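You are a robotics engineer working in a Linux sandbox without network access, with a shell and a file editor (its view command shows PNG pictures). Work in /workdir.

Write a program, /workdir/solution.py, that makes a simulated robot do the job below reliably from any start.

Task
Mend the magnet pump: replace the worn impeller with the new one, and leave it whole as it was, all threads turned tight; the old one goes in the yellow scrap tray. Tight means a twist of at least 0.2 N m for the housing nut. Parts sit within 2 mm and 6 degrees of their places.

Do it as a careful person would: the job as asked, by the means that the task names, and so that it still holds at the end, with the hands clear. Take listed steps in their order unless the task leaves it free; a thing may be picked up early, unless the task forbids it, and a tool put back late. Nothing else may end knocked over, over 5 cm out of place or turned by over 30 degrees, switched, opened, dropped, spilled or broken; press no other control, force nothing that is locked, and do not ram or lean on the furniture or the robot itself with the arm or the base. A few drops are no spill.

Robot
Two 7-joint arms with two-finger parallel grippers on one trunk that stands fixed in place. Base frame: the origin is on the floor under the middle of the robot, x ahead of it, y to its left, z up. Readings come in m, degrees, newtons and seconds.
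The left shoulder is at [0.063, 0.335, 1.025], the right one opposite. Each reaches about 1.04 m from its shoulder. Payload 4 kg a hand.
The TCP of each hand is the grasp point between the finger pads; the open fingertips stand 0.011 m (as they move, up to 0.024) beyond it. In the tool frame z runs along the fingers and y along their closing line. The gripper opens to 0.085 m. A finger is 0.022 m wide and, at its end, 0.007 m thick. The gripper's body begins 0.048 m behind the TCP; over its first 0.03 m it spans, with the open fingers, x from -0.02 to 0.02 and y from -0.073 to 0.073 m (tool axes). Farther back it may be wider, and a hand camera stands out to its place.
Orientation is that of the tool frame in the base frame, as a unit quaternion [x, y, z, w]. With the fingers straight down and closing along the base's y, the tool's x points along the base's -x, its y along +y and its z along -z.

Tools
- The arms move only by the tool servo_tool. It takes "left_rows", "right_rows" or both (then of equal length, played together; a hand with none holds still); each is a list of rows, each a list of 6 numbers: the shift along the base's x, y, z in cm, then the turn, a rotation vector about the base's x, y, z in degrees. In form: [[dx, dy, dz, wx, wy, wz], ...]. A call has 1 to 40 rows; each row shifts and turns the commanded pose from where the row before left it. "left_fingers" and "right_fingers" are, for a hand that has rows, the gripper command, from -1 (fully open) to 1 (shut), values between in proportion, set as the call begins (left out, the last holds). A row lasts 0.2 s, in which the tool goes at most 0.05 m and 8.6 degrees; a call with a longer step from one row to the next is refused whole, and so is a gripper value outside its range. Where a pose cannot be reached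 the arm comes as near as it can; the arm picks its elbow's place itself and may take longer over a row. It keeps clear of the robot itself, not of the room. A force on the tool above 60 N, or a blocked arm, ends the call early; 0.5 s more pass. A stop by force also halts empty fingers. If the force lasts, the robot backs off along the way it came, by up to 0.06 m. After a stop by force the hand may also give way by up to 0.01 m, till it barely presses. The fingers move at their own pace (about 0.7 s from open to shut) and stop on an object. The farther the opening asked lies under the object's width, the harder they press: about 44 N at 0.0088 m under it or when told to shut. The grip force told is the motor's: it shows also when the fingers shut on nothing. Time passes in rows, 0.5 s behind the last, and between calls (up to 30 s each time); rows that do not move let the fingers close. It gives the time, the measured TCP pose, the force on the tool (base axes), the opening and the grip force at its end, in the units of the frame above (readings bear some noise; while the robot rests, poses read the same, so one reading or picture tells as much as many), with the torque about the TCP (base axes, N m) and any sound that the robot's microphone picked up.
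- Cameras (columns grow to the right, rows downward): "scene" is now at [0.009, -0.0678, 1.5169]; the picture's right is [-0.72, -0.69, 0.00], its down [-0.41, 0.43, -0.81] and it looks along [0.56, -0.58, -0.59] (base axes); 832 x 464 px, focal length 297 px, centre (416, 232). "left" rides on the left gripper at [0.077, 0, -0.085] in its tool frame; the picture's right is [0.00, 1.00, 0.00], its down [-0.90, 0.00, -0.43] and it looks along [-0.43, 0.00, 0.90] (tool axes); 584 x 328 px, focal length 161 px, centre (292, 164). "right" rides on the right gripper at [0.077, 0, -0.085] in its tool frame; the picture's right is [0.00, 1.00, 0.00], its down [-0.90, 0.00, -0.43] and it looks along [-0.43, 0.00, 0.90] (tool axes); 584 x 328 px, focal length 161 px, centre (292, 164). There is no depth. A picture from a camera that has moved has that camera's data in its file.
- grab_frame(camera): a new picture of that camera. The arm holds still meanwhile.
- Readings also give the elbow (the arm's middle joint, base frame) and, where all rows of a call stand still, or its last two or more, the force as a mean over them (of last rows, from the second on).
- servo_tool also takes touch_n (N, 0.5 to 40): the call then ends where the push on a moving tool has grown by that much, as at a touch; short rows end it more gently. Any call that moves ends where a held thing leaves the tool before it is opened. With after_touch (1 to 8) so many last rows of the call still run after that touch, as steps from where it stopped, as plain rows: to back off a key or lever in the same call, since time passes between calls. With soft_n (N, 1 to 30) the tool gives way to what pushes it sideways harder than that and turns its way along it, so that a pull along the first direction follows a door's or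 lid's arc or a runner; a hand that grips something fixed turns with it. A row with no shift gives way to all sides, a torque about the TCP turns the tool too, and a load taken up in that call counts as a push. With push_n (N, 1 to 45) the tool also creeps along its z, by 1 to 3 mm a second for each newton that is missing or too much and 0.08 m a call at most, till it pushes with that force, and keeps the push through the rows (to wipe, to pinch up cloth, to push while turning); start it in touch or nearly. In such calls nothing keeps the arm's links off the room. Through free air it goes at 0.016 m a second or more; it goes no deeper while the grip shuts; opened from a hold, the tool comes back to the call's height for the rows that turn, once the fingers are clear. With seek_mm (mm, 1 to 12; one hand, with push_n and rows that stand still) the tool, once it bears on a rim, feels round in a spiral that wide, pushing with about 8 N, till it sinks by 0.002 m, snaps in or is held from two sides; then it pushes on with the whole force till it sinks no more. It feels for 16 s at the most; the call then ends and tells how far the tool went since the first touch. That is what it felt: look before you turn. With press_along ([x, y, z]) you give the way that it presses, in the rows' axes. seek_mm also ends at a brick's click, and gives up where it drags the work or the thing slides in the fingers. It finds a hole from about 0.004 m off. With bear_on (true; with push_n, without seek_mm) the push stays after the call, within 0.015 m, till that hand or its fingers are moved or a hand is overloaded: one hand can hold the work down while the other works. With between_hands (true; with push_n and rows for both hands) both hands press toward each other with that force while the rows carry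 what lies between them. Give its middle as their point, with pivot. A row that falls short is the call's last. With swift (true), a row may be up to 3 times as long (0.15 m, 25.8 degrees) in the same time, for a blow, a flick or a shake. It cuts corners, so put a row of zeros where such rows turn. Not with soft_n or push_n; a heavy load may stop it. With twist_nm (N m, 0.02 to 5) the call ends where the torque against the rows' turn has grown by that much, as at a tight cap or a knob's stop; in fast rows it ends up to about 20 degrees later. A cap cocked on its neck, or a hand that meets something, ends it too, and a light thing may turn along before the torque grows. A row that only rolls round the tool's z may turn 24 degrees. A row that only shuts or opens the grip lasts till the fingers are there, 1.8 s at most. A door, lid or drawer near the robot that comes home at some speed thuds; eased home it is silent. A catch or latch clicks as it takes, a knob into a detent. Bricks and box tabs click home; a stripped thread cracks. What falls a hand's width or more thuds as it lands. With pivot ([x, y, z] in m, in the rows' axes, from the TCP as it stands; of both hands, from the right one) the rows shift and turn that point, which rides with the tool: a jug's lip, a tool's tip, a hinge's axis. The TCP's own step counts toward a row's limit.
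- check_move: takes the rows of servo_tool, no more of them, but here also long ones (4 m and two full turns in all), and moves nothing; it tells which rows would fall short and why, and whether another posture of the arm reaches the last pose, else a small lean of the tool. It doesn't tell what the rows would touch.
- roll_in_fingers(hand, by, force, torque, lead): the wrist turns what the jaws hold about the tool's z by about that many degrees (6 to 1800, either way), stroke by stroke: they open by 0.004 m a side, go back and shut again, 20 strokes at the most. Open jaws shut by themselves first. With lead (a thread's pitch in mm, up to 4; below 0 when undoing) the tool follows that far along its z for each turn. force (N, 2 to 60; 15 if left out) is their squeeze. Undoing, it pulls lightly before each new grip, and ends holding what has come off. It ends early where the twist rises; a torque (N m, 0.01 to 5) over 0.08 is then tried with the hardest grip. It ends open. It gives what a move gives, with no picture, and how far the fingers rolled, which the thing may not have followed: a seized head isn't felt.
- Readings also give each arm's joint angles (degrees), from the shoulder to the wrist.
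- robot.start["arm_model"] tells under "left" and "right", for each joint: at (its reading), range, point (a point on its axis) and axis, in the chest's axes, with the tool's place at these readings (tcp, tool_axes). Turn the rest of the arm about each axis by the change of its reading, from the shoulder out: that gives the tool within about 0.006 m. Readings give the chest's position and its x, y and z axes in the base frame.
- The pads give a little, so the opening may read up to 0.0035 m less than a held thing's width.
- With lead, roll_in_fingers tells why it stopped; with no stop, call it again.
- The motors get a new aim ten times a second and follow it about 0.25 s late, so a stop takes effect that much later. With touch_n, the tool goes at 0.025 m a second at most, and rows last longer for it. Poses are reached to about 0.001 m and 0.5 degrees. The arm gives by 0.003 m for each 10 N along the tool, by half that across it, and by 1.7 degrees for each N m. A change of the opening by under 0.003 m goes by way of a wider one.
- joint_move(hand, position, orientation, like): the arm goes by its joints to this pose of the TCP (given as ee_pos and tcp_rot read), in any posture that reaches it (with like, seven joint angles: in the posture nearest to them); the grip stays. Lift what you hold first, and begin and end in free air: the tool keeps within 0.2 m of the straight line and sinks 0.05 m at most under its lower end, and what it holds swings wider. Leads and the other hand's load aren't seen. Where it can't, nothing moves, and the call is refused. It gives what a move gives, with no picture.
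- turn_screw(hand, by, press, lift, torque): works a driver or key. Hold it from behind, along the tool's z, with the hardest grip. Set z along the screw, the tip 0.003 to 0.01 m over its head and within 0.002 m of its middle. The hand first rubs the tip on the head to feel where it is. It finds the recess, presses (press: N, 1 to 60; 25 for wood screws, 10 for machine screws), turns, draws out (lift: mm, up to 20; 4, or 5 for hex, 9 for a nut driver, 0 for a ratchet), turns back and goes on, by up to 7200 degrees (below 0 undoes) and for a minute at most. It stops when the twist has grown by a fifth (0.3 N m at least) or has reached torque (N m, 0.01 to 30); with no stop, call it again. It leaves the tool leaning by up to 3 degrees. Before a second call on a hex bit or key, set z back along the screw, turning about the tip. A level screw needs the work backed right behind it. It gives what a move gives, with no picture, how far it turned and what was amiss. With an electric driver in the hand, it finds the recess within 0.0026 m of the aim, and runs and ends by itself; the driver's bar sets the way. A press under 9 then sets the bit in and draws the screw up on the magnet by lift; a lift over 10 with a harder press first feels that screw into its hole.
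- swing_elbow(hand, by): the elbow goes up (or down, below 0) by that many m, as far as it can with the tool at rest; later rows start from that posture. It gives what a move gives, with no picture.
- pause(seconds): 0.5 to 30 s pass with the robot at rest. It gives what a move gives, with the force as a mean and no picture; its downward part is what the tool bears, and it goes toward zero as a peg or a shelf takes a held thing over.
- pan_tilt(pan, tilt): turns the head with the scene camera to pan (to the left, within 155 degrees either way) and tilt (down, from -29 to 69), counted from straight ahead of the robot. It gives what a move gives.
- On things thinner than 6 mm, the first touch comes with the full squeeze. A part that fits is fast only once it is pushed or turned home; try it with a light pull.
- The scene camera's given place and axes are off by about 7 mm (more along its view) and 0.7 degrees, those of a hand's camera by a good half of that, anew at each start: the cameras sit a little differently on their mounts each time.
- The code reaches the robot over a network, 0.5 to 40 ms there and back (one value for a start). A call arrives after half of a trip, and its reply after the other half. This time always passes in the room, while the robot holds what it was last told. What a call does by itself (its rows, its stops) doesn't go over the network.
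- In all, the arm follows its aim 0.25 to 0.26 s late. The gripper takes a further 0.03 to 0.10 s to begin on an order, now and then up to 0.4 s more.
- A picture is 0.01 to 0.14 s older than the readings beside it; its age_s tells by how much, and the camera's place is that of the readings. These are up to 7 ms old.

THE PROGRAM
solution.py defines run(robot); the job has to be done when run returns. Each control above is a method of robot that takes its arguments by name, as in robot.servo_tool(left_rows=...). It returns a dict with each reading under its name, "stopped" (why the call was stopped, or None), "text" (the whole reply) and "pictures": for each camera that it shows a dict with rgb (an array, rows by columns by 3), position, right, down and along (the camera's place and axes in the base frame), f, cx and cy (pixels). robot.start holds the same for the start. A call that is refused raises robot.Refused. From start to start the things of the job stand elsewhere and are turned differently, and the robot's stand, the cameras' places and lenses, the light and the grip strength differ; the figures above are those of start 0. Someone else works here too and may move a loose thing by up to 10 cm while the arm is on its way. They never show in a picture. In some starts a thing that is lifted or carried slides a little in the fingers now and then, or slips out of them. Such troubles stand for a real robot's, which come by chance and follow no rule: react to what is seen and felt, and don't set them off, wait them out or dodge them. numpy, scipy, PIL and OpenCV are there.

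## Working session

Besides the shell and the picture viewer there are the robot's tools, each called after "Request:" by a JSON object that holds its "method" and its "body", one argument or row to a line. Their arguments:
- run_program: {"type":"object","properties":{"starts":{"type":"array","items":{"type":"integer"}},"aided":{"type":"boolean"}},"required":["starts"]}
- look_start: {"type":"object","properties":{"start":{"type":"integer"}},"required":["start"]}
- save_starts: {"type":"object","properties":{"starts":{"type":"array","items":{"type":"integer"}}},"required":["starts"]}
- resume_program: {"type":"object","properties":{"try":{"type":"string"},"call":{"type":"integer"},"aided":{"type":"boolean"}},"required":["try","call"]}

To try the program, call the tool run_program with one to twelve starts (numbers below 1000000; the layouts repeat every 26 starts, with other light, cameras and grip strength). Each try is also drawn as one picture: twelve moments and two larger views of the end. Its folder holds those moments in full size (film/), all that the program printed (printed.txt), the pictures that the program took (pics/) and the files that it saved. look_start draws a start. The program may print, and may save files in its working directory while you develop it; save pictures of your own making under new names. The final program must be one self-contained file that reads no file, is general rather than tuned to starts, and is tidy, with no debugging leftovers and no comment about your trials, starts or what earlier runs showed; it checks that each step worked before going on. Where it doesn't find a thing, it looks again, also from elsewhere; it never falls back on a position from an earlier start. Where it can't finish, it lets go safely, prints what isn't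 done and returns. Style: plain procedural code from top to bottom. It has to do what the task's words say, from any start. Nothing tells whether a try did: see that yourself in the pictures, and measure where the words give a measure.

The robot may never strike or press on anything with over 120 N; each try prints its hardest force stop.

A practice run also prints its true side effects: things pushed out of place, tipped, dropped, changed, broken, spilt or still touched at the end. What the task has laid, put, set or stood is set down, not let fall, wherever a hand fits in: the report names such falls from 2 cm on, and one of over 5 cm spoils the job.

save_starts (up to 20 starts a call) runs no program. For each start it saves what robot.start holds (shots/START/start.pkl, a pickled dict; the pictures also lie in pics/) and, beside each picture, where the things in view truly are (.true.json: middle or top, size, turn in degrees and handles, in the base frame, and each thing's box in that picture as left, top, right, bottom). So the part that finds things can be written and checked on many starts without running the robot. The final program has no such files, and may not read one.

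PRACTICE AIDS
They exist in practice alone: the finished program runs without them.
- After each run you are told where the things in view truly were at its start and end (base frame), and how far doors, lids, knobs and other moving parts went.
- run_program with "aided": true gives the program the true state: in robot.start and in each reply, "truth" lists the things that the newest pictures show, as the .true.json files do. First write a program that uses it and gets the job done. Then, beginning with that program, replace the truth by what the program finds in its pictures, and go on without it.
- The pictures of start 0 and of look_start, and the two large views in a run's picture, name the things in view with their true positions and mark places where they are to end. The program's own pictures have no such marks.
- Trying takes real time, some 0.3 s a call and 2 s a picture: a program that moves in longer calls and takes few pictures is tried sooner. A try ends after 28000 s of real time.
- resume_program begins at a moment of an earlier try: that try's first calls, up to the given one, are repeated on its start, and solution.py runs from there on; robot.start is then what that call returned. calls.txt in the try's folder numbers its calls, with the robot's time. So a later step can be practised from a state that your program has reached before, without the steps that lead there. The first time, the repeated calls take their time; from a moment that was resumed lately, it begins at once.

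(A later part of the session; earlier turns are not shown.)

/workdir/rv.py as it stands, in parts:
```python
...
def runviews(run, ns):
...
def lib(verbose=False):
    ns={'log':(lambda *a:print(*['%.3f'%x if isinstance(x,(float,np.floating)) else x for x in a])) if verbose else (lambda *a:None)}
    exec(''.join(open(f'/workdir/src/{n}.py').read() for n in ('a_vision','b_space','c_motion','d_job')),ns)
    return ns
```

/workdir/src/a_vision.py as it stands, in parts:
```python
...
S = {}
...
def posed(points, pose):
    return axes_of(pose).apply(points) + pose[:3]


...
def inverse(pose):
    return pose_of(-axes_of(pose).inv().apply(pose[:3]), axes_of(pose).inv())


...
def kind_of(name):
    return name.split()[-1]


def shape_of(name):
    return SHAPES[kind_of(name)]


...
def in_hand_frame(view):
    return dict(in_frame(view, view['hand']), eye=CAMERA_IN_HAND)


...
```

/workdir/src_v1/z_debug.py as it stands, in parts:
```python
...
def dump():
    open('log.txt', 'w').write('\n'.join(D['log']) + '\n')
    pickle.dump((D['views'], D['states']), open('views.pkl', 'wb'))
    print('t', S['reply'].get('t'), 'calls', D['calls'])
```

```bash
cd /workdir; cat src/d_job.py
```

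```text
# ---------------------------------------------------------------- finding things

def sweep(robot, shift=0.0):
    """Views of the whole bench before the right arm."""
    stops = [(0.52, y, 0) for y in (-0.55, -0.27, 0)] + [(0.68, y, 15) for y in (0, -0.27, -0.55)]
    return [look_from(robot, leaning([x - abs(shift) / 3, y + shift, S['bench'] + 0.255], lean, 180))
            for x, y, lean in stops]


def circle(robot, place, height):
    """Views of a place from three sides."""
    swings = (110, 0, -110) if swing_of(here()) > 0 else (-110, 0, 110)
    return [look_from(robot, viewpoint(place, swing, height, -0.015), WIDE_OPEN) for swing in swings]


def survey(robot):
    """Find the pump, the tray and the new impeller, and measure how the camera sits on the hand."""
    views, rough = [], None
    for shift in (0, 0.12, -0.12):
        views += sweep(robot, shift)
        for some in (views[-3:], views[-6:-3]):
            rough = pump_in(some) if rough is None else rough
        if rough is not None:
            break
    else:
        raise RuntimeError('the pump was not found')
    rounds = ((45, 0.215, 0.03, 0), (135, 0.15, 0.03, 0), (45, 0.15, 0.03, 0), (0, 0.145, 0.06, 28),
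              (-45, 0.15, 0.03, 0), (-135, 0.15, 0.03, 0))
    close = [look_from(robot, viewpoint(rough, *figures)) for figures in rounds]
    S['pump'], quality = fit_pump_and_mount(close, views, rough)
    log('pump', S['pump'], quality, S['mount'] * 1000) #D
    if quality < 0.55:
        raise Mishap('the pump could not be measured')
    S['bench'] = S['pump'][2] - SEAT['housing']
    S['parts'] = {name: seat_of(name) for name in ['worn impeller', 'housing'] + NUTS}
    S['tray'] = tray_in(views)
    if S['tray'] is None:
        S['tray'] = sweep_for_tray(robot)
    map_bench(views)
    search(robot, 'new impeller', views)
    map_bench(views)


def sweep_for_tray(robot):
    for shift in (0.05, 0.15, -0.12):
        tray = tray_in(sweep(robot, shift))
        if tray is not None:
            return tray
    raise RuntimeError('the scrap tray was not found')


def find_tray(robot):
    """Look where the tray stands now; what lies in it has gone along with it."""
    views, tray = [], None
    for swing in (0, -70, 70):
        views.append(look_from(robot, viewpoint(S['tray'], swing, 0.2, 0.08, 10)))
        tray = tray_in(views)
        if tray is not None:
            break
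    tray = sweep_for_tray(robot) if tray is None else tray
    if apart(tray, S['tray']) > 0.01:
        S['doubtful'][:] = 0
        S['lost'] |= {name for name in S['parts'] if in_tray(name)}
    S['tray'] = tray


def in_tray(name):
    waist = posed(shape_of(name)['waist'] * UP, S['parts'][name])
    return in_box(waist[:2], S['tray'], TRAY_HALF - 0.012) and waist[2] < S['bench'] + 0.05


def settled(name, pose):
    """The pose, made exact where the part stands upright on a level that is known."""
    seat = seat_of(name)
    levels = [S['bench'] + TRAY_FLOOR * in_box(pose[:2], S['tray'], TRAY_HALF)] + [seat[2]] * int(apart(pose, seat) < 0.003)
    for level in levels:
        if tilt_of(pose) < 7 and abs(pose[2] - level) < 0.003:
            waist = posed(shape_of(name)['waist'] * UP, pose)
            return np.r_[waist[:2], level, 0, 0, pose[5]]
    return pose


def search(robot, name, views=None):
    """Find a loose part however it lies: round the place where it was last, then all over the bench."""
    last = S['parts'].get(name, S['pump'])
    log('SEARCH', name, last) #D
    S['lost'].add(name)
    views = views or circle(robot, last, 0.2)
    for shift in (0, 0.1, -0.1, None):
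        for place in blobs_in(views, name, last, np.inf)[:3]:
            pose = pose_in(circle(robot, place, place[2] - S['bench'] + 0.09), name, place)
            if pose is not None:
                S['parts'][name] = settled(name, pose)
                log('found', name, S['parts'][name], true_pose(name, pose)) #D
                S['lost'].remove(name)
                S['doubtful'][:] = 0
                return
        if shift is not None:
            views = sweep(robot, shift)
            tray = tray_in(views)
            S['tray'] = S['tray'] if tray is None else tray
    raise RuntimeError(f'the {name} was not found')


def look_again(robot, name):
    """Check from where the hand is that a part has not moved; gives its pose as now seen, or None."""
    known = S['parts'][name]
    leeway = (0.003, 0.003, 0.0003, 3, 3, 3) if tilt_of(known) else (0.003, 0.003, 0, 0, 0, 0)
    pose, mark = refit([look(robot)], name, known, leeway)
    log('  again', name, (pose - known) * [1000, 1000, 1000, 1, 1, 1], mark) #D
    return pose if mark > GOOD_MARK and apart(pose, known) < 0.007 else None


def height_over_seat(robot, name):
    """How high over its seat the camera finds a part that is on its pins."""
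    view, seat = look(robot), seat_of(name)
    fits = [refit([view], name, raised(seat, lift), (0.0001, 0.0001, 0.002, 0.3, 0.3, 0)) for lift in (0, 0.004, 0.008)]
    pose, mark = max(fits, key=lambda pair: pair[1])
    log('  over seat', name, (pose - seat) * [1000, 1000, 1000, 1, 1, 1], mark) #D
    if mark < GOOD_MARK - 0.1:
        lose(name, 'is not in its place')
    return pose[2] - seat[2]


# ---------------------------------------------------------------- handling

def look_at_grip(robot):
    """Measure how the held part sits between the fingers, for it may have slid."""
    shape, view = shape_of(S['held']), look(robot)
    view = in_hand_frame(dict(view, free=unhidden(view, gripper_boxes(opening()))))
    S['grip'] = grip_in(view, shape, S['grip'])


def let_go(robot):
    name = S['held']
    S['parts'][name], S['held'] = settled(name, held_pose()), None
    set_fingers(robot, shape_of(name)['width'] + 0.012)
    rise(robot, 0.04)


def pick_up(robot, name):
    """Take a part however it lies, looking again at each stage of the approach, and lift it a little."""
    shape, known = shape_of(name), S['parts'][name]
    grasp = best_grasp(name, known)
    log('grasp', name, grasp, swing_of(grasp)) #D
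    travel(robot, backed(grasp, 0.045), shape['open'])
    pose = look_again(robot, name)
    if pose is None:
        lose(name, 'is not where it was')
    S['parts'][name], grasp = pose, compose(pose, compose(inverse(known), grasp))
    move(robot, lean_into_reach(backed(grasp, 0.035)))
    if move(robot, grasp, touch_n=4, step=0.005) and np.linalg.norm((here() - grasp)[:3]) > 0.003:
        lose(name, 'could not be reached')
    pose = look_again(robot, name)
    if pose is None or apart(pose, S['parts'][name]) > 0.004:
        lose(name, 'is not where it was')
    settle(robot, grasp)
    servo(robot, STILL * 4, 0)
    if not holds(name):
        set_fingers(robot, shape['open'])
        lose(name, 'was not gripped well')
    S['held'], S['grip'] = name, compose(inverse(here()), S['parts'][name]) * [1, 0, 1, 1, 1, 1]
    look_at_grip(robot) #D
    if rise(robot, 0.02, touch_n=15, step=0.005):
        let_go(robot)
        lose(name, 'is stuck')
    look_at_grip(robot)


def lower_and_let_go(robot, place):
    """Feel the held part down onto a level place, and leave it there."""
    name, hand = S['held'], best_hand(hands_to_lay(place))[0]
    move(robot, lean_into_reach(np.r_[hand[:2], here()[2], hand[3:]]))
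    touched = move(robot, raised(hand, 0.007), touch_n=4, step=0.005)
    if touched and here()[2] > hand[2] + 0.014:
        S['doubtful'][distances(place) < 0.05] = HOUSING_HEIGHT
        raise Mishap(f'something is in the way of the {name}')
    if not touched and not feel_down(robot, 0.02):
        raise Mishap(f'the {name} found nothing to stand on')
    log('set down', name, (here() - as_hand(hand)) * [1000, 1000, 1000, 1, 1, 1], held_pose()) #D
    S['grip'][:3] += axes_of(here()).inv().apply(UP) * (hand[2] - here()[2])
    let_go(robot)
    if tilt_of(S['parts'][name]):
        search(robot, name)


def put_aside(robot):
    """Put the held part on a free spot of the bench."""
    for _ in range(5):
        spot = free_spot()
        travel(robot, raised(best_hand(hands_to_lay(spot))[0], HOUSING_HEIGHT + 0.01))
        look_at_grip(robot)
        if not S['doubtful'][distances(spot) < shape_of(S['held'])['radius'] + 0.02].any():
            break
    lower_and_let_go(robot, spot)


def fetch(robot, name):
    """End holding a part in line with the fingers; one that is not is stood up and taken again."""
    for _ in range(5):
        if S['held']:
            put_aside(robot)
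        pick_up(robot, name)
        if tilt_of(S['grip']) < 7:
            return
    raise RuntimeError(f'the {name} could not be stood up')


def probe(robot, name, yaw, offset):
    """Try the held part on its pins, shifted by an offset in the hand's axes; gives how far it sinks."""
    tip = raised(seat_of(name), PIN_TIP[kind_of(name)] - SEAT[kind_of(name)])
    if apart(held_pose(), tip) > 0.008:
        travel(robot, hand_for(raised(tip, 0.016), yaw))
    elif held_pose()[2] < tip[2] + 0.004:
        move(robot, raised(here(), tip[2] + 0.006 - held_pose()[2]))
    look_at_grip(robot)
    if name in NUTS:
        S['grip'][3:5] = 0
    tip[:3] += axes_of(hand_for(tip, yaw)).apply(offset)
    settle(robot, hand_for(raised(tip, 0.004), yaw))
    feel_down(robot, 0.013)
    log('probe', name, offset[:2] * 1000, (held_pose() - tip) * [1000, 1000, 1000, 1, 1, 1]) #D
    return tip[2] - held_pose()[2]


def put_in(robot, name):
    """Fetch the impeller or the housing and press it home in the pump."""
    fetch(robot, name)
    seat = seat_of(name)
    yaw = None if name == 'housing' else best_hand(hands_to_lay(seat))[0][5]
    if not any(probe(robot, name, yaw, offset) > 0.005 for offset in PROBES):
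        raise Mishap(f'the {name} does not go on')
    feel_down(robot, held_pose()[2] - seat[2] + 0.006, touch=8, step=0.002)
    felt = held_pose()[2] - seat[2]
    log('home', name, (held_pose() - seat) * [1000, 1000, 1000, 1, 1, 1]) #D
    let_go(robot)
    S['parts'][name] = seat
    if min(height_over_seat(robot, name), felt) > 0.0015:
        lose(name, 'does not go home')


# ---------------------------------------------------------------- nuts

def on_stud(name):
    pose, seat = S['parts'][name], seat_of(name)
    return not S['held'] and apart(pose, seat) < 0.004 and tilt_of(pose) < 15 and pose[2] < seat[2] + 0.009


def over_stud(name, lift, swing):
    """The hand pose round a nut that is unscrewed by lift, turned by swing from the easy yaw."""
    seat = seat_of(name)
    return np.r_[seat[:3] + (NUT['grasp'] + np.clip(lift, 0, THREAD)) * UP, 0, 0, easy_yaw(seat) + swing]


def reach_round_nut(robot, name, lift, swing):
    pose = over_stud(name, lift, swing)
    travel(robot, raised(pose, 0.016), NUT_FREE)
    settle(robot, raised(pose, 0.016), 0.001)
    if move(robot, pose, touch_n=5, step=0.004) and here()[2] > pose[2] + 0.003:
        raise Mishap(f'the fingers do not get round the {name}')
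    settle(robot, pose)


def wind_back(robot, pose):
    """Let go of the nut and turn the hand back round it for the next stroke."""
    start = here()
    servo(robot, STILL * 2 + [np.r_[70 * (pose - start)[:3], 0, 0, 0]] + roll_rows(pose[5] - start[5]), NUT_FREE)
    settle(robot, pose, 0.0008)


def pull_is_held(robot, force):
    """Pull lightly on the nut; tells whether the thread holds it, and then eases off again."""
    for pulls in range(1, 5):
        servo(robot, rise_row(0.0015) + STILL * 3)
        if upward_force() < -force:
            servo(robot, rise_row(-0.0015 * pulls))
            return True
    return False


def unscrew(robot, name):
    """Turn a nut off its stud and end holding it."""
    lift = S['parts'][name][2] - seat_of(name)[2]
    reach_round_nut(robot, name, lift, -STROKE / 2)
    for _ in range(30):
        servo(robot, STILL * 2 + roll_rows(STROKE) + rise_row(0.002) + STILL * 3, 0)
        lift = min(lift + PITCH * STROKE / 360, THREAD)
        S['parts'][name] = raised(seat_of(name), lift)
        if not holds(name):
            lose(name, 'is not between the fingers')
        if upward_force() > -2.5 and not pull_is_held(robot, 2.5):
            S['held'], S['grip'] = name, np.r_[0, 0, -NUT['grasp'], 0, 0, 0]
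            log('off', name, lift) #D
            rise(robot, 0.008)
            look_at_grip(robot)
            return
        wind_back(robot, over_stud(name, lift, -STROKE / 2))
    raise RuntimeError(f'the {name} does not come off')


def start_nut(robot, name):
    """Set the held nut on its stud and turn it till the thread holds it."""
    yaw, least = easy_yaw(seat_of(name)) + STROKE / 2, np.inf
    for offset in PROBES:
        sunk = probe(robot, name, yaw, offset)
        least = min(least, sunk)
        if min(0.001, least + 0.0015) < sunk < 0.007:
            foot = np.r_[seat_of(name)[:2], held_pose()[2] - 0.001, 0, 0, 0]
            way = [as_hand(hand_for(foot, yaw - turn)) for turn in np.linspace(0, STROKE, 26)]
            servo(robot, rows_along([np.r_[way[0][:2], here()[2], way[0][3:]]] + way))
            if pull_is_held(robot, 5):
                S['held'], S['parts'][name] = None, raised(seat_of(name), THREAD)
                return
            log('  no thread') #D
            rise(robot, 0.004)
    raise Mishap(f'the {name} does not catch its thread')


def screw_on(robot, name):
    """Fetch a nut, start it on its stud and run it down till it is snug."""
    if on_stud(name):
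        unscrew(robot, name)
    fetch(robot, name)
    start_nut(robot, name)
    for stroke in range(1, 20):
        wind_back(robot, over_stud(name, THREAD - stroke * PITCH * STROKE / 360, STROKE / 2))
        snug = servo(robot, STILL * 2 + roll_rows(-STROKE), 0.02, twist_nm=0.12)
        if not holds(name):
            lose(name, 'is not between the fingers')
        if snug and stroke > 7:
            break
    log('snug', name, stroke) #D
    set_fingers(robot, NUT_FREE)
    move(robot, raised(here(), 0.016))
    lift = height_over_seat(robot, name)
    S['parts'][name] = raised(seat_of(name), lift)
    if not snug or lift > 0.002:
        raise Mishap(f'the {name} does not run down')


def tighten(robot, name):
    """Turn a nut on in small steps till the wrist feels the twist that makes it tight."""
    for _ in range(4):
        reach_round_nut(robot, name, 0, 60)
        idle = S['reply']['right_ft_torque'][2]
        set_fingers(robot, 0)
        twists = [0]
        while holds(name) and len(twists) < 30 and min(twists[-2:]) < TIGHT:
            servo(robot, (roll_rows(-4, 2) if twists[-1] < TIGHT else []) + STILL * 2)
            twists.append(S['reply']['right_ft_torque'][2] - idle)
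        log('twists', name, np.round(twists, 2)) #D
        set_fingers(robot, NUT_FREE)
        move(robot, raised(here(), 0.016))
        if min(twists[-2:]) >= TIGHT:
            return
    raise RuntimeError(f'the {name} does not get tight')


# ---------------------------------------------------------------- the job

def take_off(robot, name):
    """Take a nut or the housing off the pump and put it aside."""
    if name in NUTS and on_stud(name):
        unscrew(robot, name)
    elif not S['held']:
        pick_up(robot, name)
    put_aside(robot)


def scrap(robot, name):
    """Set the worn impeller down in the tray."""
    if not S['held']:
        find_tray(robot)
    fetch(robot, name)
    travel(robot, raised(best_hand(hands_to_lay(S['tray']))[0], TRAY_HEIGHT + 0.012))
    look_at_grip(robot)
    tray = tray_in([look(robot)])
    if tray is None or apart(tray, S['tray']) > 0.015:
        put_aside(robot)
        raise Mishap('the tray is not where it was')
    lower_and_let_go(robot, S['tray'])
    if look_again(robot, name) is None:
        search(robot, name)
    if not in_tray(name):
        raise Mishap(f'the {name} is not in the tray')


def check_scrap(robot, name):
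    """See that the worn impeller still lies in the tray."""
    find_tray(robot)
    if name in S['lost'] or look_again(robot, name) is None:
        search(robot, name)
    if not in_tray(name):
        scrap(robot, name)


def back_off(robot):
    """Get clear after a mishap, and find what has been lost."""
    if not S['held'] and opening() > 0.005:
        set_fingers(robot, min(opening() + 0.008, WIDE_OPEN))
    for _ in range(3):
        rise(robot, 0.012)
    joints = S['reply']['right_joint angles']
    if abs(joints[4]) > 80 or joints[5] < 0 or abs(joints[2]) > 80:
        log('POSTURE', joints) #D
        rise(robot, S['bench'] + 0.3 - here()[2])
        ready_arm(robot)
    for name in sorted(S['lost']):
        search(robot, name)


def persist(robot, step, *name):
    """Carry out a step, beginning it anew after each mishap."""
    for attempt in range(10):
        try:
            if attempt:
                back_off(robot)
            mark(step.__name__, *name) #D
            return step(robot, *name)
        except Mishap as mishap:
            trouble = mishap
            print(f'Trying again: {mishap}.')
            log('MISHAP', mishap) #D
    raise RuntimeError(trouble)


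def get_ready(robot):
    """Move the left hand out of the way and bring the right one over the bench."""
    aside = np.array([0.40, 0.40, 1.12]) - robot.start['left_ee_pos']
    robot.servo_tool(left_rows=[[*(100 * aside / 14), 0, 0, 0]] * 14)
    robot.pan_tilt(pan=-15, tilt=45) #D
    ready_arm(robot)


def mend(robot, steps):
    """Do the steps in their order, striking out each one that is done."""
    get_ready(robot)
    while steps:
        persist(robot, *steps[0])
        steps.pop(0)


def withdraw(robot):
    """Put down whatever is still held, and take the hand away."""
    try:
        if S['held']:
            persist(robot, put_aside)
    except (RuntimeError, robot.Refused):
        if S['held']:
            feel_down(robot, 0.2, step=0.005)
            let_go(robot)
    set_fingers(robot, min(opening() + 0.008, WIDE_OPEN))
    rise(robot, max(S['bench'] + 0.25 - here()[2], 0))


def run(robot):
    robot = debug(robot) #D
    S.clear()
    S.update(reply=robot.start, mount=np.zeros(6), shifts=[], bench=BENCH_GUESS, held=None, parts={}, lost=set(),
             doubtful=np.zeros(MAP_SIZE))
    steps = [(survey,)] + [(take_off, name) for name in NUTS + ['housing']]
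    steps += [(scrap, 'worn impeller'), (put_in, 'new impeller'), (put_in, 'housing')]
    steps += [(step, name) for step in (screw_on, tighten) for name in NUTS] + [(check_scrap, 'worn impeller')]
    try:
        mend(robot, steps)
        print('The pump is mended.')
    except (RuntimeError, robot.Refused) as trouble:
        print(f'Stopped: {trouble}. Not done:', ', '.join(' '.join([step.__name__, *name]) for step, *name in steps))
        log('FAIL', repr(trouble)) #D
    except Exception: #D
        log('CRASH', traceback.format_exc()); print(traceback.format_exc()[-600:]) #D
    dump() #D
    withdraw(robot)
```

```bash
cd /workdir; cat src/z_debug.py build.py rv.py t3.py t4.py draw.py; cat src/x_handle.py | head -80; ls runs | tail -40
```

```text
import pickle, traceback, time
np.set_printoptions(precision=4, suppress=True, linewidth=250)
D = {'log': [], 'views': [], 'calls': 0, 'truth': [], 'states': {}}
def log(*a):
    D['log'].append('[%d %.0f] ' % (D['calls'], S['reply'].get('t', 0)) + ' '.join('%.3f' % x if isinstance(x, (float, np.floating)) else str(x).replace('\n', ' ') for x in a))
def trace(rows, stops):
    r = S['reply']; tot = np.sum(rows, 0)
    extra = [l for l in r['text'].split('\n') if not l.startswith(('left_', 'right_', 'chest', 'head ', 't:', 'right joints', 'stopped', 'left joints'))]
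    log('    .', len(rows), np.round(tot * [10, 10, 10, 1, 1, 1], 1), {k[-7:]: round(v, 2) for k, v in stops.items()} or '', '@', np.round(here() * [1000, 1000, 1000, 1, 1, 1], 1), 'F', r.get('right_mean force', r['right_contact_force']), 'M', r['right_ft_torque'][2], 'w', r['right_gripper_width'], 'STOP ' + r['stopped'][:150] if r['stopped'] else '', *extra)
def keep(view):
    D['views'].append(dict({k: v for k, v in view.items() if k not in ('rgb', 'free')}, call=D['calls'], here=here(), width=opening(), held=S['held'], grip=S.get('grip'), truth=D['truth'], mount=S['mount'], bench=S['bench']))
def true_grip():
    kind = kind_of(S['held']); c = []
    for t in D['truth']:
        if kind in t['name'] and 'centre' in t and (kind != 'nut' or t['name'] == 'housing nut') and (kind != 'housing' or t['name'] == 'pump housing'):
            c.append((np.linalg.norm(t['centre'] - here()[:3]), t))
    if not c: return None
    t = min(c, key=lambda p: p[0])[1]
    return np.round(posed(np.array(t['centre']), inverse(here())) * 1000, 1), 'tilt', t['tilt'], 'yaw', round((t['yaw'] + 90 - here()[5] + 180) % 360 - 180, 1), 'lean', np.round(here()[3:5], 1)
class Wrap:
    def __init__(s, robot): s.robot = robot; s.start = robot.start; s.Refused = robot.Refused
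    def __getattr__(s, n):
        def f(**k):
            r = getattr(s.robot, n)(**k); D['calls'] += 1
            if 'truth' in r and n == 'grab_frame': D['truth'] = r['truth']
            return r
        return f
def debug(robot): return Wrap(robot)
def mark(tag):
    log('MARK', tag); D['states'][D['calls']] = pickle.dumps(S | {'reply': {k: v for k, v in S['reply'].items() if k not in ('pictures', 'truth')}})
def dump():
    open('log.txt', 'w').write('\n'.join(D['log']) + '\n')
    pickle.dump((D['views'], D['states']), open('views.pkl', 'wb'))
    print('t', S['reply'].get('t'), 'calls', D['calls'])
import sys,re
parts=[open(f'/workdir/src/{n}.py').read() for n in ('a_vision','b_space','c_motion','d_job')]
s=''.join(p.rstrip('\n')+'\n\n' for p in parts).rstrip('\n')+'\n'
if sys.argv[1]=='final':
    s=''.join(l for l in s.splitlines(True) if not l.rstrip().endswith('#D'))
else:
    s+='\n\n'+open('/workdir/src/z_debug.py').read()
    for extra in sys.argv[2:]: s+='\n'+open(extra).read()
open('/workdir/solution.py','w').write(s)
compile(s,'solution.py','exec'); print(len(s.splitlines()),'lines')
import pickle, glob, numpy as np
from PIL import Image
from scipy.spatial.transform import Rotation as Rot
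np.set_printoptions(precision=4, suppress=True, linewidth=220)
def runviews(run, ns):
    V, st = pickle.load(open(f'/workdir/runs/{run}/views.pkl','rb'))
    F = sorted(glob.glob(f'/workdir/runs/{run}/pics/*right.png'), key=lambda f:int(f.split('/')[-1].split('_')[0]))
    F = F[len(F)-len(V):]
    for v,f in zip(V,F):
        v['file']=f; v['u8']=np.array(Image.open(f).convert('RGB')); v['rgb']=v['u8'].astype(np.float32)
        v['hand']=v['here']
        ns['S']['mount']=V[-1]['mount']
        v['free']=ns['unhidden'](v,ns['gripper_boxes'](v['width']))
    ns['S']['bench']=V[-1]['bench']; ns['S']['mount']=V[-1]['mount']; ns['states']=st
    return V
def lib(verbose=False):
    ns={'log':(lambda *a:print(*['%.3f'%x if isinstance(x,(float,np.floating)) else x for x in a])) if verbose else (lambda *a:None)}
    exec(''.join(open(f'/workdir/src/{n}.py').read() for n in ('a_vision','b_space','c_motion','d_job')),ns)
    return ns
from rv import *
from ld import *
import sys,time
from mont import mont
L=lib(True); globals().update(L); DOWN=L['DOWN']
def mk(v,bias):
    w={'rgb':v['rgb'].astype(np.float32),'u8':v['rgb'],'eye':v['position']-bias,'axes':np.array([v['right'],v['down'],v['along']]).T,'f':v['f'],'centre':np.array([v['cx'],v['cy']])-.5,'hand':pose_of(v['tcp'],Rot.from_quat(v['rot'])*DOWN.inv()),'width':v['width']}
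    w['free']=unhidden(w,gripper_boxes(w['width'])); return w
def get(key):
    S.clear(); S.update(mount=np.zeros(6),bench=.725,held=None,lost=set(),parts={},doubtful=np.zeros(MAP_SIZE))
    if isinstance(key,int):
        sh,T=ld(key)
        bias=np.mean([v['position']-v['tcp']-(Rot.from_quat(v['rot'])*DOWN.inv()).apply(CAMERA_IN_HAND) for v in sh[1:]],0)
        V=[mk(v,bias) for v in sh[1:]]
    else:
        V=runviews(key,L); T=[t for v in V[:12] for t in v['truth']]; S['mount']=np.zeros(6); S['bench']=.725
    return V,T
def prep(key):
    V,T=get(key)
    import os
    f=f'/tmp/prep_{key}.pkl'
    if os.path.exists(f): S.update(pickle.load(open(f,'rb')))
    else:
        S['pump'],q=fit_pump_and_mount(V[6:12],V[:6],pump_in(V[3:6])); print('pump',S['pump'],q)
        S['bench']=S['pump'][2]-.06; S['tray']=tray_in(V[:6])
        pickle.dump({k:S[k] for k in ('pump','bench','tray','mount')},open(f,'wb'))
    S['parts']={n:seat_of(n) for n in ['worn impeller','housing']+NUTS}
    map_bench(V[:6])
    return V,T
KEYS=STARTS+[f'016_start{s}' for s in (3,5,8,10,12,14,15,16,17,18,19,21)]
if __name__=='__main__':
    ims=[]
    for key in KEYS:
        V,T=prep(key); t=time.time()
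        I=np.array(tr(T,'new impeller')[0]['centre']); print(key,'true',I,'leaflet',tr(T,'leaflet')[0].get('centre'),tr(T,'leaflet')[0].get('yaw'))
        B=blobs_in(V[:6],'new impeller',S['pump'],1)
        ims.append((np.dstack([height_map()*3.5,S['off bench']*.5,S['barred']*.4]).clip(0,1)[::-1,::-1]*255).astype(np.uint8))
    mont(ims,'pics/a.png',4,1.1)
from t3 import *
from draw import overlay
ims=[]
for key,idx in (('016_start8',(20,21,22)),('016_start12',(19,20,21)),('016_start8',(17,20,24,25,26))):
    V,T=prep(key); vs=[V[i] for i in idx]; t=time.time()
    tt=[x for x in vs[0]['truth'] if x['name']=='new impeller'][0]; print(tt)
    B=blobs_in(vs,'new impeller',np.array(tt['centre']),1); print(time.time()-t)
    p=pose_in(vs,'new impeller',B[0]); print(p,posed(.022*UP,p),tilt_of(p),time.time()-t)
    ims+=[overlay(L,v,IMPELLER,p,30,6) for v in vs[:3]]
mont(ims,'pics/a.png',3)
import numpy as np, cv2
def overlay(L,view,shape,pose,half=45,scale=5):
    eye=L['posed'](L['camera'](view)[0],L['inverse'](pose))
    P,_,_,_=L['edges_of'](shape,eye); vis=~L['hidden'](eye,P,shape['bulk'])
    px=L['project'](view,L['posed'](P,pose)); c=np.round(px.mean(0)).astype(int)
    im=np.pad(view['rgb']*(0.7+0.3*view['free'][...,None]),((200,200),(200,200),(0,0))).astype(np.uint8)
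    c=np.clip(c,0,[583,327])
    im=cv2.resize(im[c[1]+200-half:c[1]+200+half,c[0]+200-half:c[0]+200+half],None,fx=scale,fy=scale,interpolation=cv2.INTER_CUBIC)
    for p in px[vis]:
        q=((p-c+half+.5)*scale).astype(int); cv2.circle(im,(int(q[0]),int(q[1])),1,(255,0,0),-1)
    return im
def tl(tag):
    log('TRUTH', tag, [(t['name'][:5], t['centre'], t['tilt']) for t in D['truth'] if t['name'] in ('new impeller', 'scrap tray')])
def mend(robot):
    get_ready(robot)
    survey(robot)
    name = 'new impeller'
    for k in range(7):
        try:
            pick_up(robot, name)
            look_at_grip(robot)
            move(robot, lean_into_reach(raised(here(), 0.03)))
            look_at_grip(robot)
            travel(robot, hand_for(raised(S['pump'], 0.07), easy_yaw(S['pump'])))
            look_at_grip(robot)
            if k == 2:
                find_tray(robot); tl('tray'); set_down(robot, S['tray'])
            else:
                set_down(robot, free_spot(name, S['pump'] + [0, 0.2 * (-1) ** k, 0, 0, 0, 0]))
        except Dropped:
            look(robot); tl('drop')
            last = S['parts'][name]
            for yaw in (-60, 60):
                look_from(robot, viewpoint(last, easy_yaw(last) + yaw, 0.2, 0.06, 15)); tl('drop')
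            search(robot, name)
002_start1
004_start1
005_start1
006_start1
007_start1
008_start1
009_start3
010_start3
011_start3
012_start3
013_start0
013_start1
013_start11
013_start13
013_start2
013_start20
013_start23
013_start4
013_start52
013_start6
013_start7
013_start9
014_start3
015_start3
016_start10
016_start12
016_start14
016_start15
016_start16
016_start17
016_start18
016_start19
016_start21
016_start3
016_start5
016_start8
```

```bash
cd /workdir; cat mont.py; grep -n "def look_at_grip" -A32 src_v1/d_job.py; cat > t5.py <<'E'
from rv import *
from mont import mont
from draw import overlay
L=lib(True); globals().update(L)
V=runviews('015_start3',L)
for i,v in enumerate(V):
    print(i,v['call'],v['held'],None if v['grip'] is None else v['grip']*[1000,1000,1000,1,1,1],v['width'])
print(V[13]['truth'])
E
python3 t5.py
```

```text
import sys
from PIL import Image, ImageDraw
def mont(files,out,cols=2,scale=1.0,crop=None):
    ims=[]
    for f in files:
        im=Image.open(f).convert('RGB') if isinstance(f,str) else Image.fromarray(f)
        if crop: im=im.crop(crop)
        im=im.resize((int(im.width*scale),int(im.height*scale)),Image.LANCZOS)
        if isinstance(f,str): ImageDraw.Draw(im).text((3,3),'/'.join(f.split('/')[-3:]),fill=(255,0,255))
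        ims.append(im)
    w=max(i.width for i in ims);h=max(i.height for i in ims)
    rows=(len(ims)+cols-1)//cols
    M=Image.new('RGB',(w*cols,h*rows))
    for k,i in enumerate(ims): M.paste(i,((k%cols)*w,(k//cols)*h))
    M.save(out)
if __name__=='__main__':
    crop=None if sys.argv[4]=='-' else tuple(map(int,sys.argv[4].split(',')))
    mont(sys.argv[5:],sys.argv[1],int(sys.argv[2]),float(sys.argv[3]),crop)
143:def look_at_grip(robot):
144-    """Measure how the held part sits between the fingers."""
145-    check_held()
146-    shape = SHAPES[kind_of(S['held'])]
147-    view = in_hand_frame(look(robot))
148-    whole = dict(shape, rings=shape['rings'] + shape['lower rings'])
149-    pose, quality = fit([view], whole, S['grip'], (0.003, 0.0005, 0.003, 0.5, 5, 4 * (shape is HOUSING)), (5, 3, 2, 1.5))
150-    log('  grip', S['held'], S['grip'] * [1000, 1000, 1000, 1, 1, 1], '->', pose * [1000, 1000, 1000, 1, 1, 1], quality, 'true', true_grip()) #D
151-    if shape is HOUSING:
152-        S['grip'] = pose
153-    return quality
154-
155-
156-def hand_for(pose, yaw=None):
157-    """The hand pose that puts the held part at a pose; a round part is turned to suit the yaw."""
158-    pose = np.array(pose, float)
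159-    if yaw is not None:
160-        pose[5] = yaw + S['grip'][5]
161-    hand = compose(pose, inverse(S['grip']))
162-    hand[5] = nearest_angle(hand[5], easy_yaw(hand))
163-    return hand
164-
165-
166-def best_hand_for(pose):
167-    """As hand_for, with the yaw that leaves most room round the opened hand."""
168-    shape, heights = SHAPES[kind_of(S['held'])], height_map()
169-    points = hand_points(shape['open'])[:-len(outline(shape))]
170-    hands = [hand_for(pose, easy_yaw(pose) + yaw) for yaw in range(-120, 121, 15)]
171-    return max(hands, key=lambda hand: min(clearance(posed(points, hand), heights), 0.02) + in_reach(raised(hand, 0.01))
172-               - 0.00003 * abs(hand[5] - easy_yaw(hand)))
173-
174-
175-def pick_up(robot, name):
0 5 None None 0.0853
1 7 None None 0.0853
2 9 None None 0.0853
3 11 None None 0.0853
4 13 None None 0.0853
5 15 None None 0.0853
6 17 None None 0.0853
7 19 None None 0.0853
8 21 None None 0.0853
9 23 None None 0.0853
10 25 None None 0.0853
11 27 None None 0.0853
12 32 None None 0.0327
13 101 first nut [  0.    0.  -42.5   0.    0.    0. ] 0.0249
14 103 first nut [  0.    0.  -42.5   0.    0.    0. ] 0.0249
15 112 None [  0.    0.  -42.5   0.    0.    0. ] 0.033
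16 174 second nut [  0.    0.  -42.5   0.    0.    0. ] 0.0253
17 176 second nut [  0.    0.  -42.5   0.    0.    0. ] 0.0253
18 184 None [  0.    0.  -42.5   0.    0.    0. ] 0.0332
19 243 third nut [  0.    0.  -42.5   0.    0.    0. ] 0.0249
20 245 third nut [  0.    0.  -42.5   0.    0.    0. ] 0.0239
21 251 None [  0.    0.  -42.5   0.    0.    0. ] 0.0452
22 254 None [  0.    0.  -42.5   0.    0.    0. ] 0.0452
23 260 housing [ -0.261   -0.     -52.8172   0.1146   0.2292 179.9012] 0.024
24 262 housing [ -0.4467   0.0561 -52.6276   0.0413   0.4316 179.8552] 0.0235
25 268 None [ -2.3024  -0.2616 -52.7365  -0.0817   2.2341 180.5802] 0.0337
26 270 None [ -2.3024  -0.2616 -52.7365  -0.0817   2.2341 180.5802] 0.0655
27 273 None [ -2.3024  -0.2616 -52.7365  -0.0817   2.2341 180.5802] 0.0655
28 281 worn impeller [  0.4212   0.     -53.1184  -0.1137   0.0146 165.4089] 0.0504
29 283 worn impeller [  0.4212   0.     -53.1184  -0.1137   0.0146 165.4089] 0.0499
30 289 None [  0.4212   0.     -53.1184  -0.1137   0.0146 165.4089] 0.067
31 292 None [  0.4212   0.     -53.1184  -0.1137   0.0146 165.4089] 0.067
32 299 new impeller [  2.5286   0.     -53.2686  -0.0161  -3.8964 123.383 ] 0.0517
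33 309 None [  2.5286   0.     -53.2686  -0.0161  -3.8964 123.383 ] 0.0448
34 312 None [  2.5286   0.     -53.2686  -0.0161  -3.8964 123.383 ] 0.0448
35 317 housing [  -0.0127    0.      -53.3172    0.        0.     -175.6218] 0.0237
36 328 None [  -0.1953   -0.1679  -53.3832   -0.172     0.0809 -173.4795] 0.0415
37 331 None [  -0.1953   -0.1679  -53.3832   -0.172     0.0809 -173.4795] 0.0415
38 339 first nut [  0.5474  -0.     -42.4186  -0.2246   0.1235 175.5287] 0.0248
39 385 None [  0.5474  -0.     -42.4186  -0.2246   0.1235 175.5287] 0.0416
40 388 None [  0.5474  -0.     -42.4186  -0.2246   0.1235 175.5287] 0.0416
41 393 second nut [  0.3376  -0.     -42.4159  -0.1386  -0.084  152.4557] 0.0247
42 436 None [  0.3376  -0.     -42.4159  -0.1386  -0.084  152.4557] 0.0415
43 439 None [  0.3376  -0.     -42.4159  -0.1386  -0.084  152.4557] 0.0415
44 446 third nut [   0.8351    0.      -42.8176   -0.1145   -0.0026 -177.3649] 0.024
45 628 third nut [   0.8351    0.      -42.8176   -0.1145   -0.0026 -177.3649] 0.085
[{'name': 'new impeller', 'centre': [0.714, -0.003, 0.747], 'size': [0.052, 0.052, 0.044], 'yaw': 51.0, 'tilt': 0, 'foot_top_z': [0.725, 0.769]}, {'name': 'pump housing', 'centre': [0.702, -0.16, 0.813], 'size': [0.122, 0.138, 0.056], 'yaw': -90.0, 'tilt': 0, 'foot_top_z': [0.785, 0.841]}, {'name': 'housing nut', 'centre': [0.762, -0.159, 0.826], 'size': [0.025, 0.025, 0.029], 'yaw': 53.0, 'tilt': 2, 'foot_top_z': [0.81, 0.841]}, {'name': 'housing nut', 'centre': [0.693, -0.113, 0.805], 'size': [0.025, 0.025, 0.029], 'yaw': -90.0, 'tilt': 0, 'foot_top_z': [0.791, 0.82]}, {'name': 'housing nut', 'centre': [0.693, -0.207, 0.805], 'size': [0.025, 0.025, 0.029], 'yaw': -90.0, 'tilt': 0, 'foot_top_z': [0.791, 0.82]}, {'name': 'yellow scrap tray', 'top': [0.75, -0.35, 0.729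], 'size': [0.124, 0.104], 'yaw': -90.0}, {'name': 'leaflet', 'centre': [0.946, -0.285, 0.858], 'size': [0.42, 0.193, 0.265], 'yaw': -92.0, 'tilt': 0, 'foot_top_z': [0.725, 0.99]}, {'name': 'scrap tray', 'centre': [0.75, -0.35, 0.74], 'size': [0.13, 0.11, 0.03], 'yaw': -90.0, 'tilt': 0, 'foot_top_z': [0.725, 0.755]}, {'name': 'drive shaft', 'centre': [0.59, 0.38, 0.799], 'size': [0.021, 0.021, 0.14], 'yaw': -90.0, 'tilt': 0, 'foot_top_z': [0.729, 0.869]}, {'name': 'winch drum', 'centre': [0.805, 0.195, 0.765], 'size': [0.126, 0.126, 0.08], 'yaw': -90.0, 'tilt': 0, 'foot_top_z': [0.725, 0.805]}, {'name': 'tailing jaw', 'centre': [0.67, 0.205, 0.739], 'size': [0.076, 0.076, 0.027], 'yaw': -90.0, 'tilt': 0, 'foot_top_z': [0.725, 0.752]}, {'name': 'line feeder', 'centre': [0.59, 0.307, 0.759], 'size': [0.068, 0.042, 0.031], 'yaw': -90.0, 'tilt': 0, 'foot_top_z': [0.744, 0.775]}, {'name': 'crown ring', 'centre': [0.575, 0.2, 0.734], 'size': [0.048, 0.048, 0.018], 'yaw': -90.0, 'tilt': 0, 'foot_top_z': [0.725, 0.743]}, {'name': 'gear pin', 'centre': [0.59, 0.43, 0.742], 'size': [0.01, 0.01, 0.027], 'yaw': -90.0, 'tilt': 0, 'foot_top_z': [0.729, 0.756]}, {'name': 'winch parts block', 'centre': [0.59, 0.39, 0.748], 'size': [0.22, 0.056, 0.047], 'yaw': -90.0, 'tilt': 0, 'foot_top_z': [0.725, 0.772]}]
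```

```bash
cd /workdir; cat > t6.py <<'E'
from rv import *
import pickle
L=lib(True); globals().update(L)
out=[]
for run in ['015_start3']+[f'016_start{s}' for s in (3,5,8,10,12,14,15,16,17,18,19,21)]:
    V=runviews(run,L)
    for i,v in enumerate(V):
        if not v['held'] or abs(v['width']-shape_of(v['held'])['width'])>.005: continue
        kind=kind_of(v['held'])
        c=[t for t in v['truth'] if t['name']=={'nut':'housing nut','housing':'pump housing'}.get(kind,v['held']) and 'centre' in t]
        if not c: print('no truth',run,i,v['held'],[t['name'] for t in v['truth']]); continue
        t=min(c,key=lambda t:np.linalg.norm(t['centre']-v['here'][:3]))
        w=in_hand_frame(v); w['rgb']=v['u8']; del w['u8'], w['truth']
        out.append(dict(run=run,i=i,name=v['held'],view=w,mount=S['mount'].copy(),grip=v['grip'],centre=posed(np.array(t['centre']),inverse(v['here'])),tilt=t['tilt'],yaw=t['yaw'],here=v['here'],call=v['call']))
pickle.dump(out,open('/tmp/grips.pkl','wb')); print(len(out))
for o in out:
    if o['run'] in('015_start3','016_start5','016_start10'): print(o['run'],o['i'],o['name'],o['grip']*[1000,1000,1000,1,1,1],'|',np.round(o['centre']*1000,1),o['tilt'],np.round(o['here'][3:],1))
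E
python3 t6.py
```

```text
232
015_start3 13 first nut [  0.    0.  -42.5   0.    0.    0. ] | [ -0.4  -0.2 -29.3] 2 [  1.1  -2.4 289.6]
015_start3 14 first nut [  0.    0.  -42.5   0.    0.    0. ] | [ -0.5   0.2 -29.4] 0 [ -0.2  -0.1 184.6]
015_start3 16 second nut [  0.    0.  -42.5   0.    0.    0. ] | [ -0.3   0.2 -28.3] 0 [  0.3   0.2 295.2]
015_start3 17 second nut [  0.    0.  -42.5   0.    0.    0. ] | [ -0.2   0.1 -28.2] 0 [  0.2  -0.2 207.5]
015_start3 19 third nut [  0.    0.  -42.5   0.    0.    0. ] | [  0.2  -0.1 -28.4] 0 [  0.2  -0.3 287. ]
015_start3 20 third nut [  0.    0.  -42.5   0.    0.    0. ] | [ -0.1  -0.3 -28.3] 1 [  0.1   0.2 177.3]
015_start3 23 housing [ -0.261   -0.     -52.8172   0.1146   0.2292 179.9012] | [  8.   -0.2 -24.6] 0 [  0.1   0.2 180. ]
015_start3 24 housing [ -0.4467   0.0561 -52.6276   0.0413   0.4316 179.8552] | [  6.7   0.8 -25.6] 3 [ -0.3   0.4 166.1]
015_start3 28 worn impeller [  0.4212   0.     -53.1184  -0.1137   0.0146 165.4089] | [  0.5   0.4 -31.6] 0 [ -0.1  -0.  194.6]
015_start3 29 worn impeller [  0.4212   0.     -53.1184  -0.1137   0.0146 165.4089] | [  0.2   0.3 -36.3] 0 [ -0.1   0.1 178.5]
015_start3 32 new impeller [  2.5286   0.     -53.2686  -0.0161  -3.8964 123.383 ] | [  1.3   0.2 -31.1] 0 [  1.1  -3.9 194.7]
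015_start3 35 housing [  -0.0127    0.      -53.3172    0.        0.     -175.6218] | [  8.7   0.7 -25.2] 1 [ -0.1  -0.2 175.3]
015_start3 38 first nut [  0.5474  -0.     -42.4186  -0.2246   0.1235 175.5287] | [  1.5   0.3 -27.7] 2 [  0.8  -2.4 289.6]
015_start3 41 second nut [  0.3376  -0.     -42.4159  -0.1386  -0.084  152.4557] | [ -0.2   0.2 -28.5] 0 [  0.1   0.1 294.7]
015_start3 44 third nut [   0.8351    0.      -42.8176   -0.1145   -0.0026 -177.3649] | [  0.8  -0.3 -31.3] 0 [  0.3   0.  286.6]
016_start5 14 new impeller [  0.2829  -0.     -53.5104   0.1105  -0.4594 178.9687] | [ -0.1   0.2 -31.5] 0 [  0.1  -0.5 181. ]
016_start5 15 new impeller [  0.2829  -0.     -53.5104   0.1105  -0.4594 178.9687] | [  0.2  -0.  -31.1] 0 [  0.1  -0.5 181.1]
016_start5 16 new impeller [  0.2829  -0.     -53.5104   0.1105  -0.4594 178.9687] | [  0.4  -0.1 -31.1] 0 [ -0.1  -0.2 194.6]
016_start5 17 new impeller [  0.2829  -0.     -53.5104   0.1105  -0.4594 178.9687] | [  0.7  -0.2 -31.1] 0 [  0.4  -0.2 209.8]
016_start5 20 new impeller [ -0.6299   0.     -52.8071   0.0884   0.3323 150.2036] | [ -1.2   0.6 -29.8] 0 [ -0.1   0.3 209.8]
016_start5 21 new impeller [ -0.6299   0.     -52.8071   0.0884   0.3323 150.2036] | [ -0.8  -0.1 -30.1] 0 [ -0.1   0.4 209.7]
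016_start5 22 new impeller [ -0.6299   0.     -52.8071   0.0884   0.3323 150.2036] | [ -1.2   0.4 -30.2] 0 [  0.1   0.2 194.7]
016_start5 23 new impeller [ -0.6299   0.     -52.8071   0.0884   0.3323 150.2036] | [ -1.3   0.2 -30. ] 0 [  0.1   0.1 176.8]
016_start5 26 new impeller [   0.441    -0.      -53.0116    0.1145    0.0034 -176.5633] | [  0.6  -0.2 -31. ] 0 [  0.1  -0.  176.6]
016_start5 27 new impeller [   0.441    -0.      -53.0116    0.1145    0.0034 -176.5633] | [  0.9  -0.2 -31.1] 0 [  0.1   0.1 176.6]
016_start5 28 new impeller [   0.441    -0.      -53.0116    0.1145    0.0034 -176.5633] | [  1.1   0.3 -30.8] 0 [ -0.1  -0.2 194.7]
016_start5 29 new impeller [   0.441    -0.      -53.0116    0.1145    0.0034 -176.5633] | [  0.4  -0.4 -30.7] 10 [ -0.4 -10.1 178.4]
016_start5 30 new impeller [   0.441    -0.      -53.0116    0.1145    0.0034 -176.5633] | [  0.4  -0.3 -30.9] 0 [  0.2   0.1 178.3]
016_start5 33 new impeller [  -0.3784    0.      -53.3092    0.1111    0.3449 -178.8541] | [ -0.6   0.4 -31.3] 0 [  0.1   0.3 178.9]
016_start5 34 new impeller [  -0.3784    0.      -53.3092    0.1111    0.3449 -178.8541] | [  0.1   0.3 -31.5] 0 [  0.1   0.3 178.9]
016_start5 35 new impeller [  -0.3784    0.      -53.3092    0.1111    0.3449 -178.8541] | [ -0.5  -0.4 -38.6] 0 [ -0.    0.2 194.6]
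016_start5 36 new impeller [  -0.3784    0.      -53.3092    0.1111    0.3449 -178.8541] | [ -0.7   0.1 -38.6] 0 [  0.2   0.2 176.8]
016_start5 39 new impeller [   0.3437    0.      -52.71      0.0032   -0.1145 -176.7923] | [  0.8   0.4 -30.7] 0 [ -0.   -0.1 176.8]
016_start5 40 new impeller [   0.3437    0.      -52.71      0.0032   -0.1145 -176.7923] | [  0.6   0.6 -30.9] 0 [ -0.   -0.1 176.8]
016_start5 41 new impeller [   0.3437    0.      -52.71      0.0032   -0.1145 -176.7923] | [  0.1   0.  -30.3] 0 [ -0.    0.3 194.3]
016_start5 42 new impeller [   0.3437    0.      -52.71      0.0032   -0.1145 -176.7923] | [  1.   -0.3 -30.8] 0 [  0.3  -0.5 209.8]
016_start5 45 new impeller [ -0.2711   0.     -53.5107  -0.1108   0.0295 150.2036] | [  0.1  -0.4 -31.5] 0 [ -0.1  -0.  209.8]
016_start5 46 new impeller [ -0.2711   0.     -53.5107  -0.1108   0.0295 150.2036] | [ -0.1   0.5 -31.8] 0 [ -0.1   0.1 209.8]
016_start5 47 new impeller [ -0.2711   0.     -53.5107  -0.1108   0.0295 150.2036] | [  0.   -0.  -31.3] 0 [  0.1  -0.1 194.4]
016_start5 48 new impeller [ -0.2711   0.     -53.5107  -0.1108   0.0295 150.2036] | [ -0.4  -0.1 -35.3] 1 [ -0.1  -0.1 176.8]
016_start5 51 new impeller [   0.5792   -0.      -53.9065   -0.2259   -0.1207 -176.9068] | [  1.2  -0.2 -31.9] 0 [ -0.2  -0.1 176.9]
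016_start5 52 new impeller [   0.5792   -0.      -53.9065   -0.2259   -0.1207 -176.9068] | [  0.6  -0.  -31.6] 0 [ -0.1   0.  176.9]
016_start5 53 new impeller [   0.5792   -0.      -53.9065   -0.2259   -0.1207 -176.9068] | [  1.4   0.1 -31.8] 0 [ -0.1   0.1 194.4]
016_start10 14 new impeller [  0.7916   0.     -53.3125  -0.2386  -0.0931  95.7531] | [  1.   -0.2 -31.1] 0 [  0.1  -0.2 264.2]
016_start10 15 new impeller [  0.7916   0.     -53.3125  -0.2386  -0.0931  95.7531] | [  0.9  -0.4 -31.2] 0 [  0.1  -0.2 264.2]
016_start10 16 new impeller [  0.7916   0.     -53.3125  -0.2386  -0.0931  95.7531] | [  0.7   0.2 -31.3] 0 [  0.   -0.2 194.7]
016_start10 17 new impeller [  0.7916   0.     -53.3125  -0.2386  -0.0931  95.7531] | [  1.3  -0.3 -31.1] 0 [  0.   -0.3 244.8]
016_start10 20 new impeller [  0.0788  -0.     -53.4118  -0.1145   0.0053 174.7272] | [  0.4  -0.1 -31.2] 0 [ -0.1  -0.  185.3]
016_start10 21 new impeller [  0.0788  -0.     -53.4118  -0.1145   0.0053 174.7272] | [  0.1   0.1 -31.5] 0 [ -0.2   0.1 185.3]
016_start10 22 new impeller [  0.0788  -0.     -53.4118  -0.1145   0.0053 174.7272] | [ -0.4  -0.4 -31.2] 0 [  0.   -0.1 194.4]
016_start10 23 new impeller [  0.0788  -0.     -53.4118  -0.1145   0.0053 174.7272] | [  0.1   0.1 -31. ] 0 [  0.    0.  172.9]
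016_start10 26 new impeller [  -0.2177   -0.      -52.8114   -0.0227    0.343  -172.4328] | [ -0.6   0.2 -30.6] 0 [  0.    0.3 172.4]
016_start10 27 new impeller [  -0.2177   -0.      -52.8114   -0.0227    0.343  -172.4328] | [ -0.5  -0.5 -30.1] 0 [  0.    0.5 172.4]
016_start10 28 new impeller [  -0.2177   -0.      -52.8114   -0.0227    0.343  -172.4328] | [ -0.4   0.4 -37.6] 0 [ -0.    0.1 194.5]
016_start10 29 new impeller [  -0.2177   -0.      -52.8114   -0.0227    0.343  -172.4328] | [ -0.9   0.3 -36.8] 11 [  0.2 -10.  182.2]
016_start10 30 new impeller [  -0.2177   -0.      -52.8114   -0.0227    0.343  -172.4328] | [ -0.8   0.1 -37.6] 0 [  0.2  -0.1 107.1]
016_start10 33 new impeller [   0.1445    0.      -53.3124   -0.0923   -0.068  -107.2459] | [ -0.8  -0.  -31.1] 0 [ -0.1   0.1 107.2]
016_start10 34 new impeller [   0.1445    0.      -53.3124   -0.0923   -0.068  -107.2459] | [ -0.3  -0.6 -31.5] 0 [ -0.    0.2 107.2]
016_start10 35 new impeller [   0.1445    0.      -53.3124   -0.0923   -0.068  -107.2459] | [ -0.4   0.3 -31.4] 0 [  0.3  -0.2 194.4]
016_start10 36 new impeller [   0.1445    0.      -53.3124   -0.0923   -0.068  -107.2459] | [ -0.3  -0.2 -31.3] 0 [ -0.5   0.1 172.9]
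016_start10 39 new impeller [   0.3164    0.      -52.6146    0.0924    0.3504 -172.6615] | [ -0.1   0.2 -30.4] 0 [  0.1   0.3 172.7]
016_start10 40 new impeller [   0.3164    0.      -52.6146    0.0924    0.3504 -172.6615] | [  0.6  -0.1 -30.6] 0 [  0.1   0.3 172.7]
016_start10 41 new impeller [   0.3164    0.      -52.6146    0.0924    0.3504 -172.6615] | [  0.5   0.5 -30.8] 0 [ -0.    0.3 194.6]
016_start10 42 new impeller [   0.3164    0.      -52.6146    0.0924    0.3504 -172.6615] | [  0.8   0.3 -29.9] 0 [ -0.    0.1 185.4]
016_start10 45 new impeller [  0.4621  -0.     -53.113   -0.2235   0.1252 174.6128] | [  0.5   0.5 -30.9] 0 [ -0.2   0.1 185.4]
016_start10 46 new impeller [  0.4621  -0.     -53.113   -0.2235   0.1252 174.6128] | [  0.6  -0.5 -30.8] 0 [ -0.2   0.1 185.5]
016_start10 47 new impeller [  0.4621  -0.     -53.113   -0.2235   0.1252 174.6128] | [  1.1  -0.2 -31.2] 0 [ -0.    0.1 194.3]
016_start10 48 new impeller [  0.4621  -0.     -53.113   -0.2235   0.1252 174.6128] | [  1.    0.3 -30.9] 0 [ -0.4   0.3 172.8]
016_start10 51 new impeller [  0.0159   0.     -53.212   -0.0221  -0.1125 157.7398] | [ -0.3   0.2 -31. ] 0 [  0.   -0.1 202.3]
016_start10 52 new impeller [  0.0159   0.     -53.212   -0.0221  -0.1125 157.7398] | [  0.3  -0.  -30.8] 0 [  0.    0.  202.3]
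016_start10 53 new impeller [  0.0159   0.     -53.212   -0.0221  -0.1125 157.7398] | [ -0.4  -0.4 -31.4] 0 [  0.3  -0.2 195.1]
016_start10 54 new impeller [  0.0159   0.     -53.212   -0.0221  -0.1125 157.7398] | [  0.5  -0.2 -31.5] 0 [  0.1  -0.4 245. ]
```

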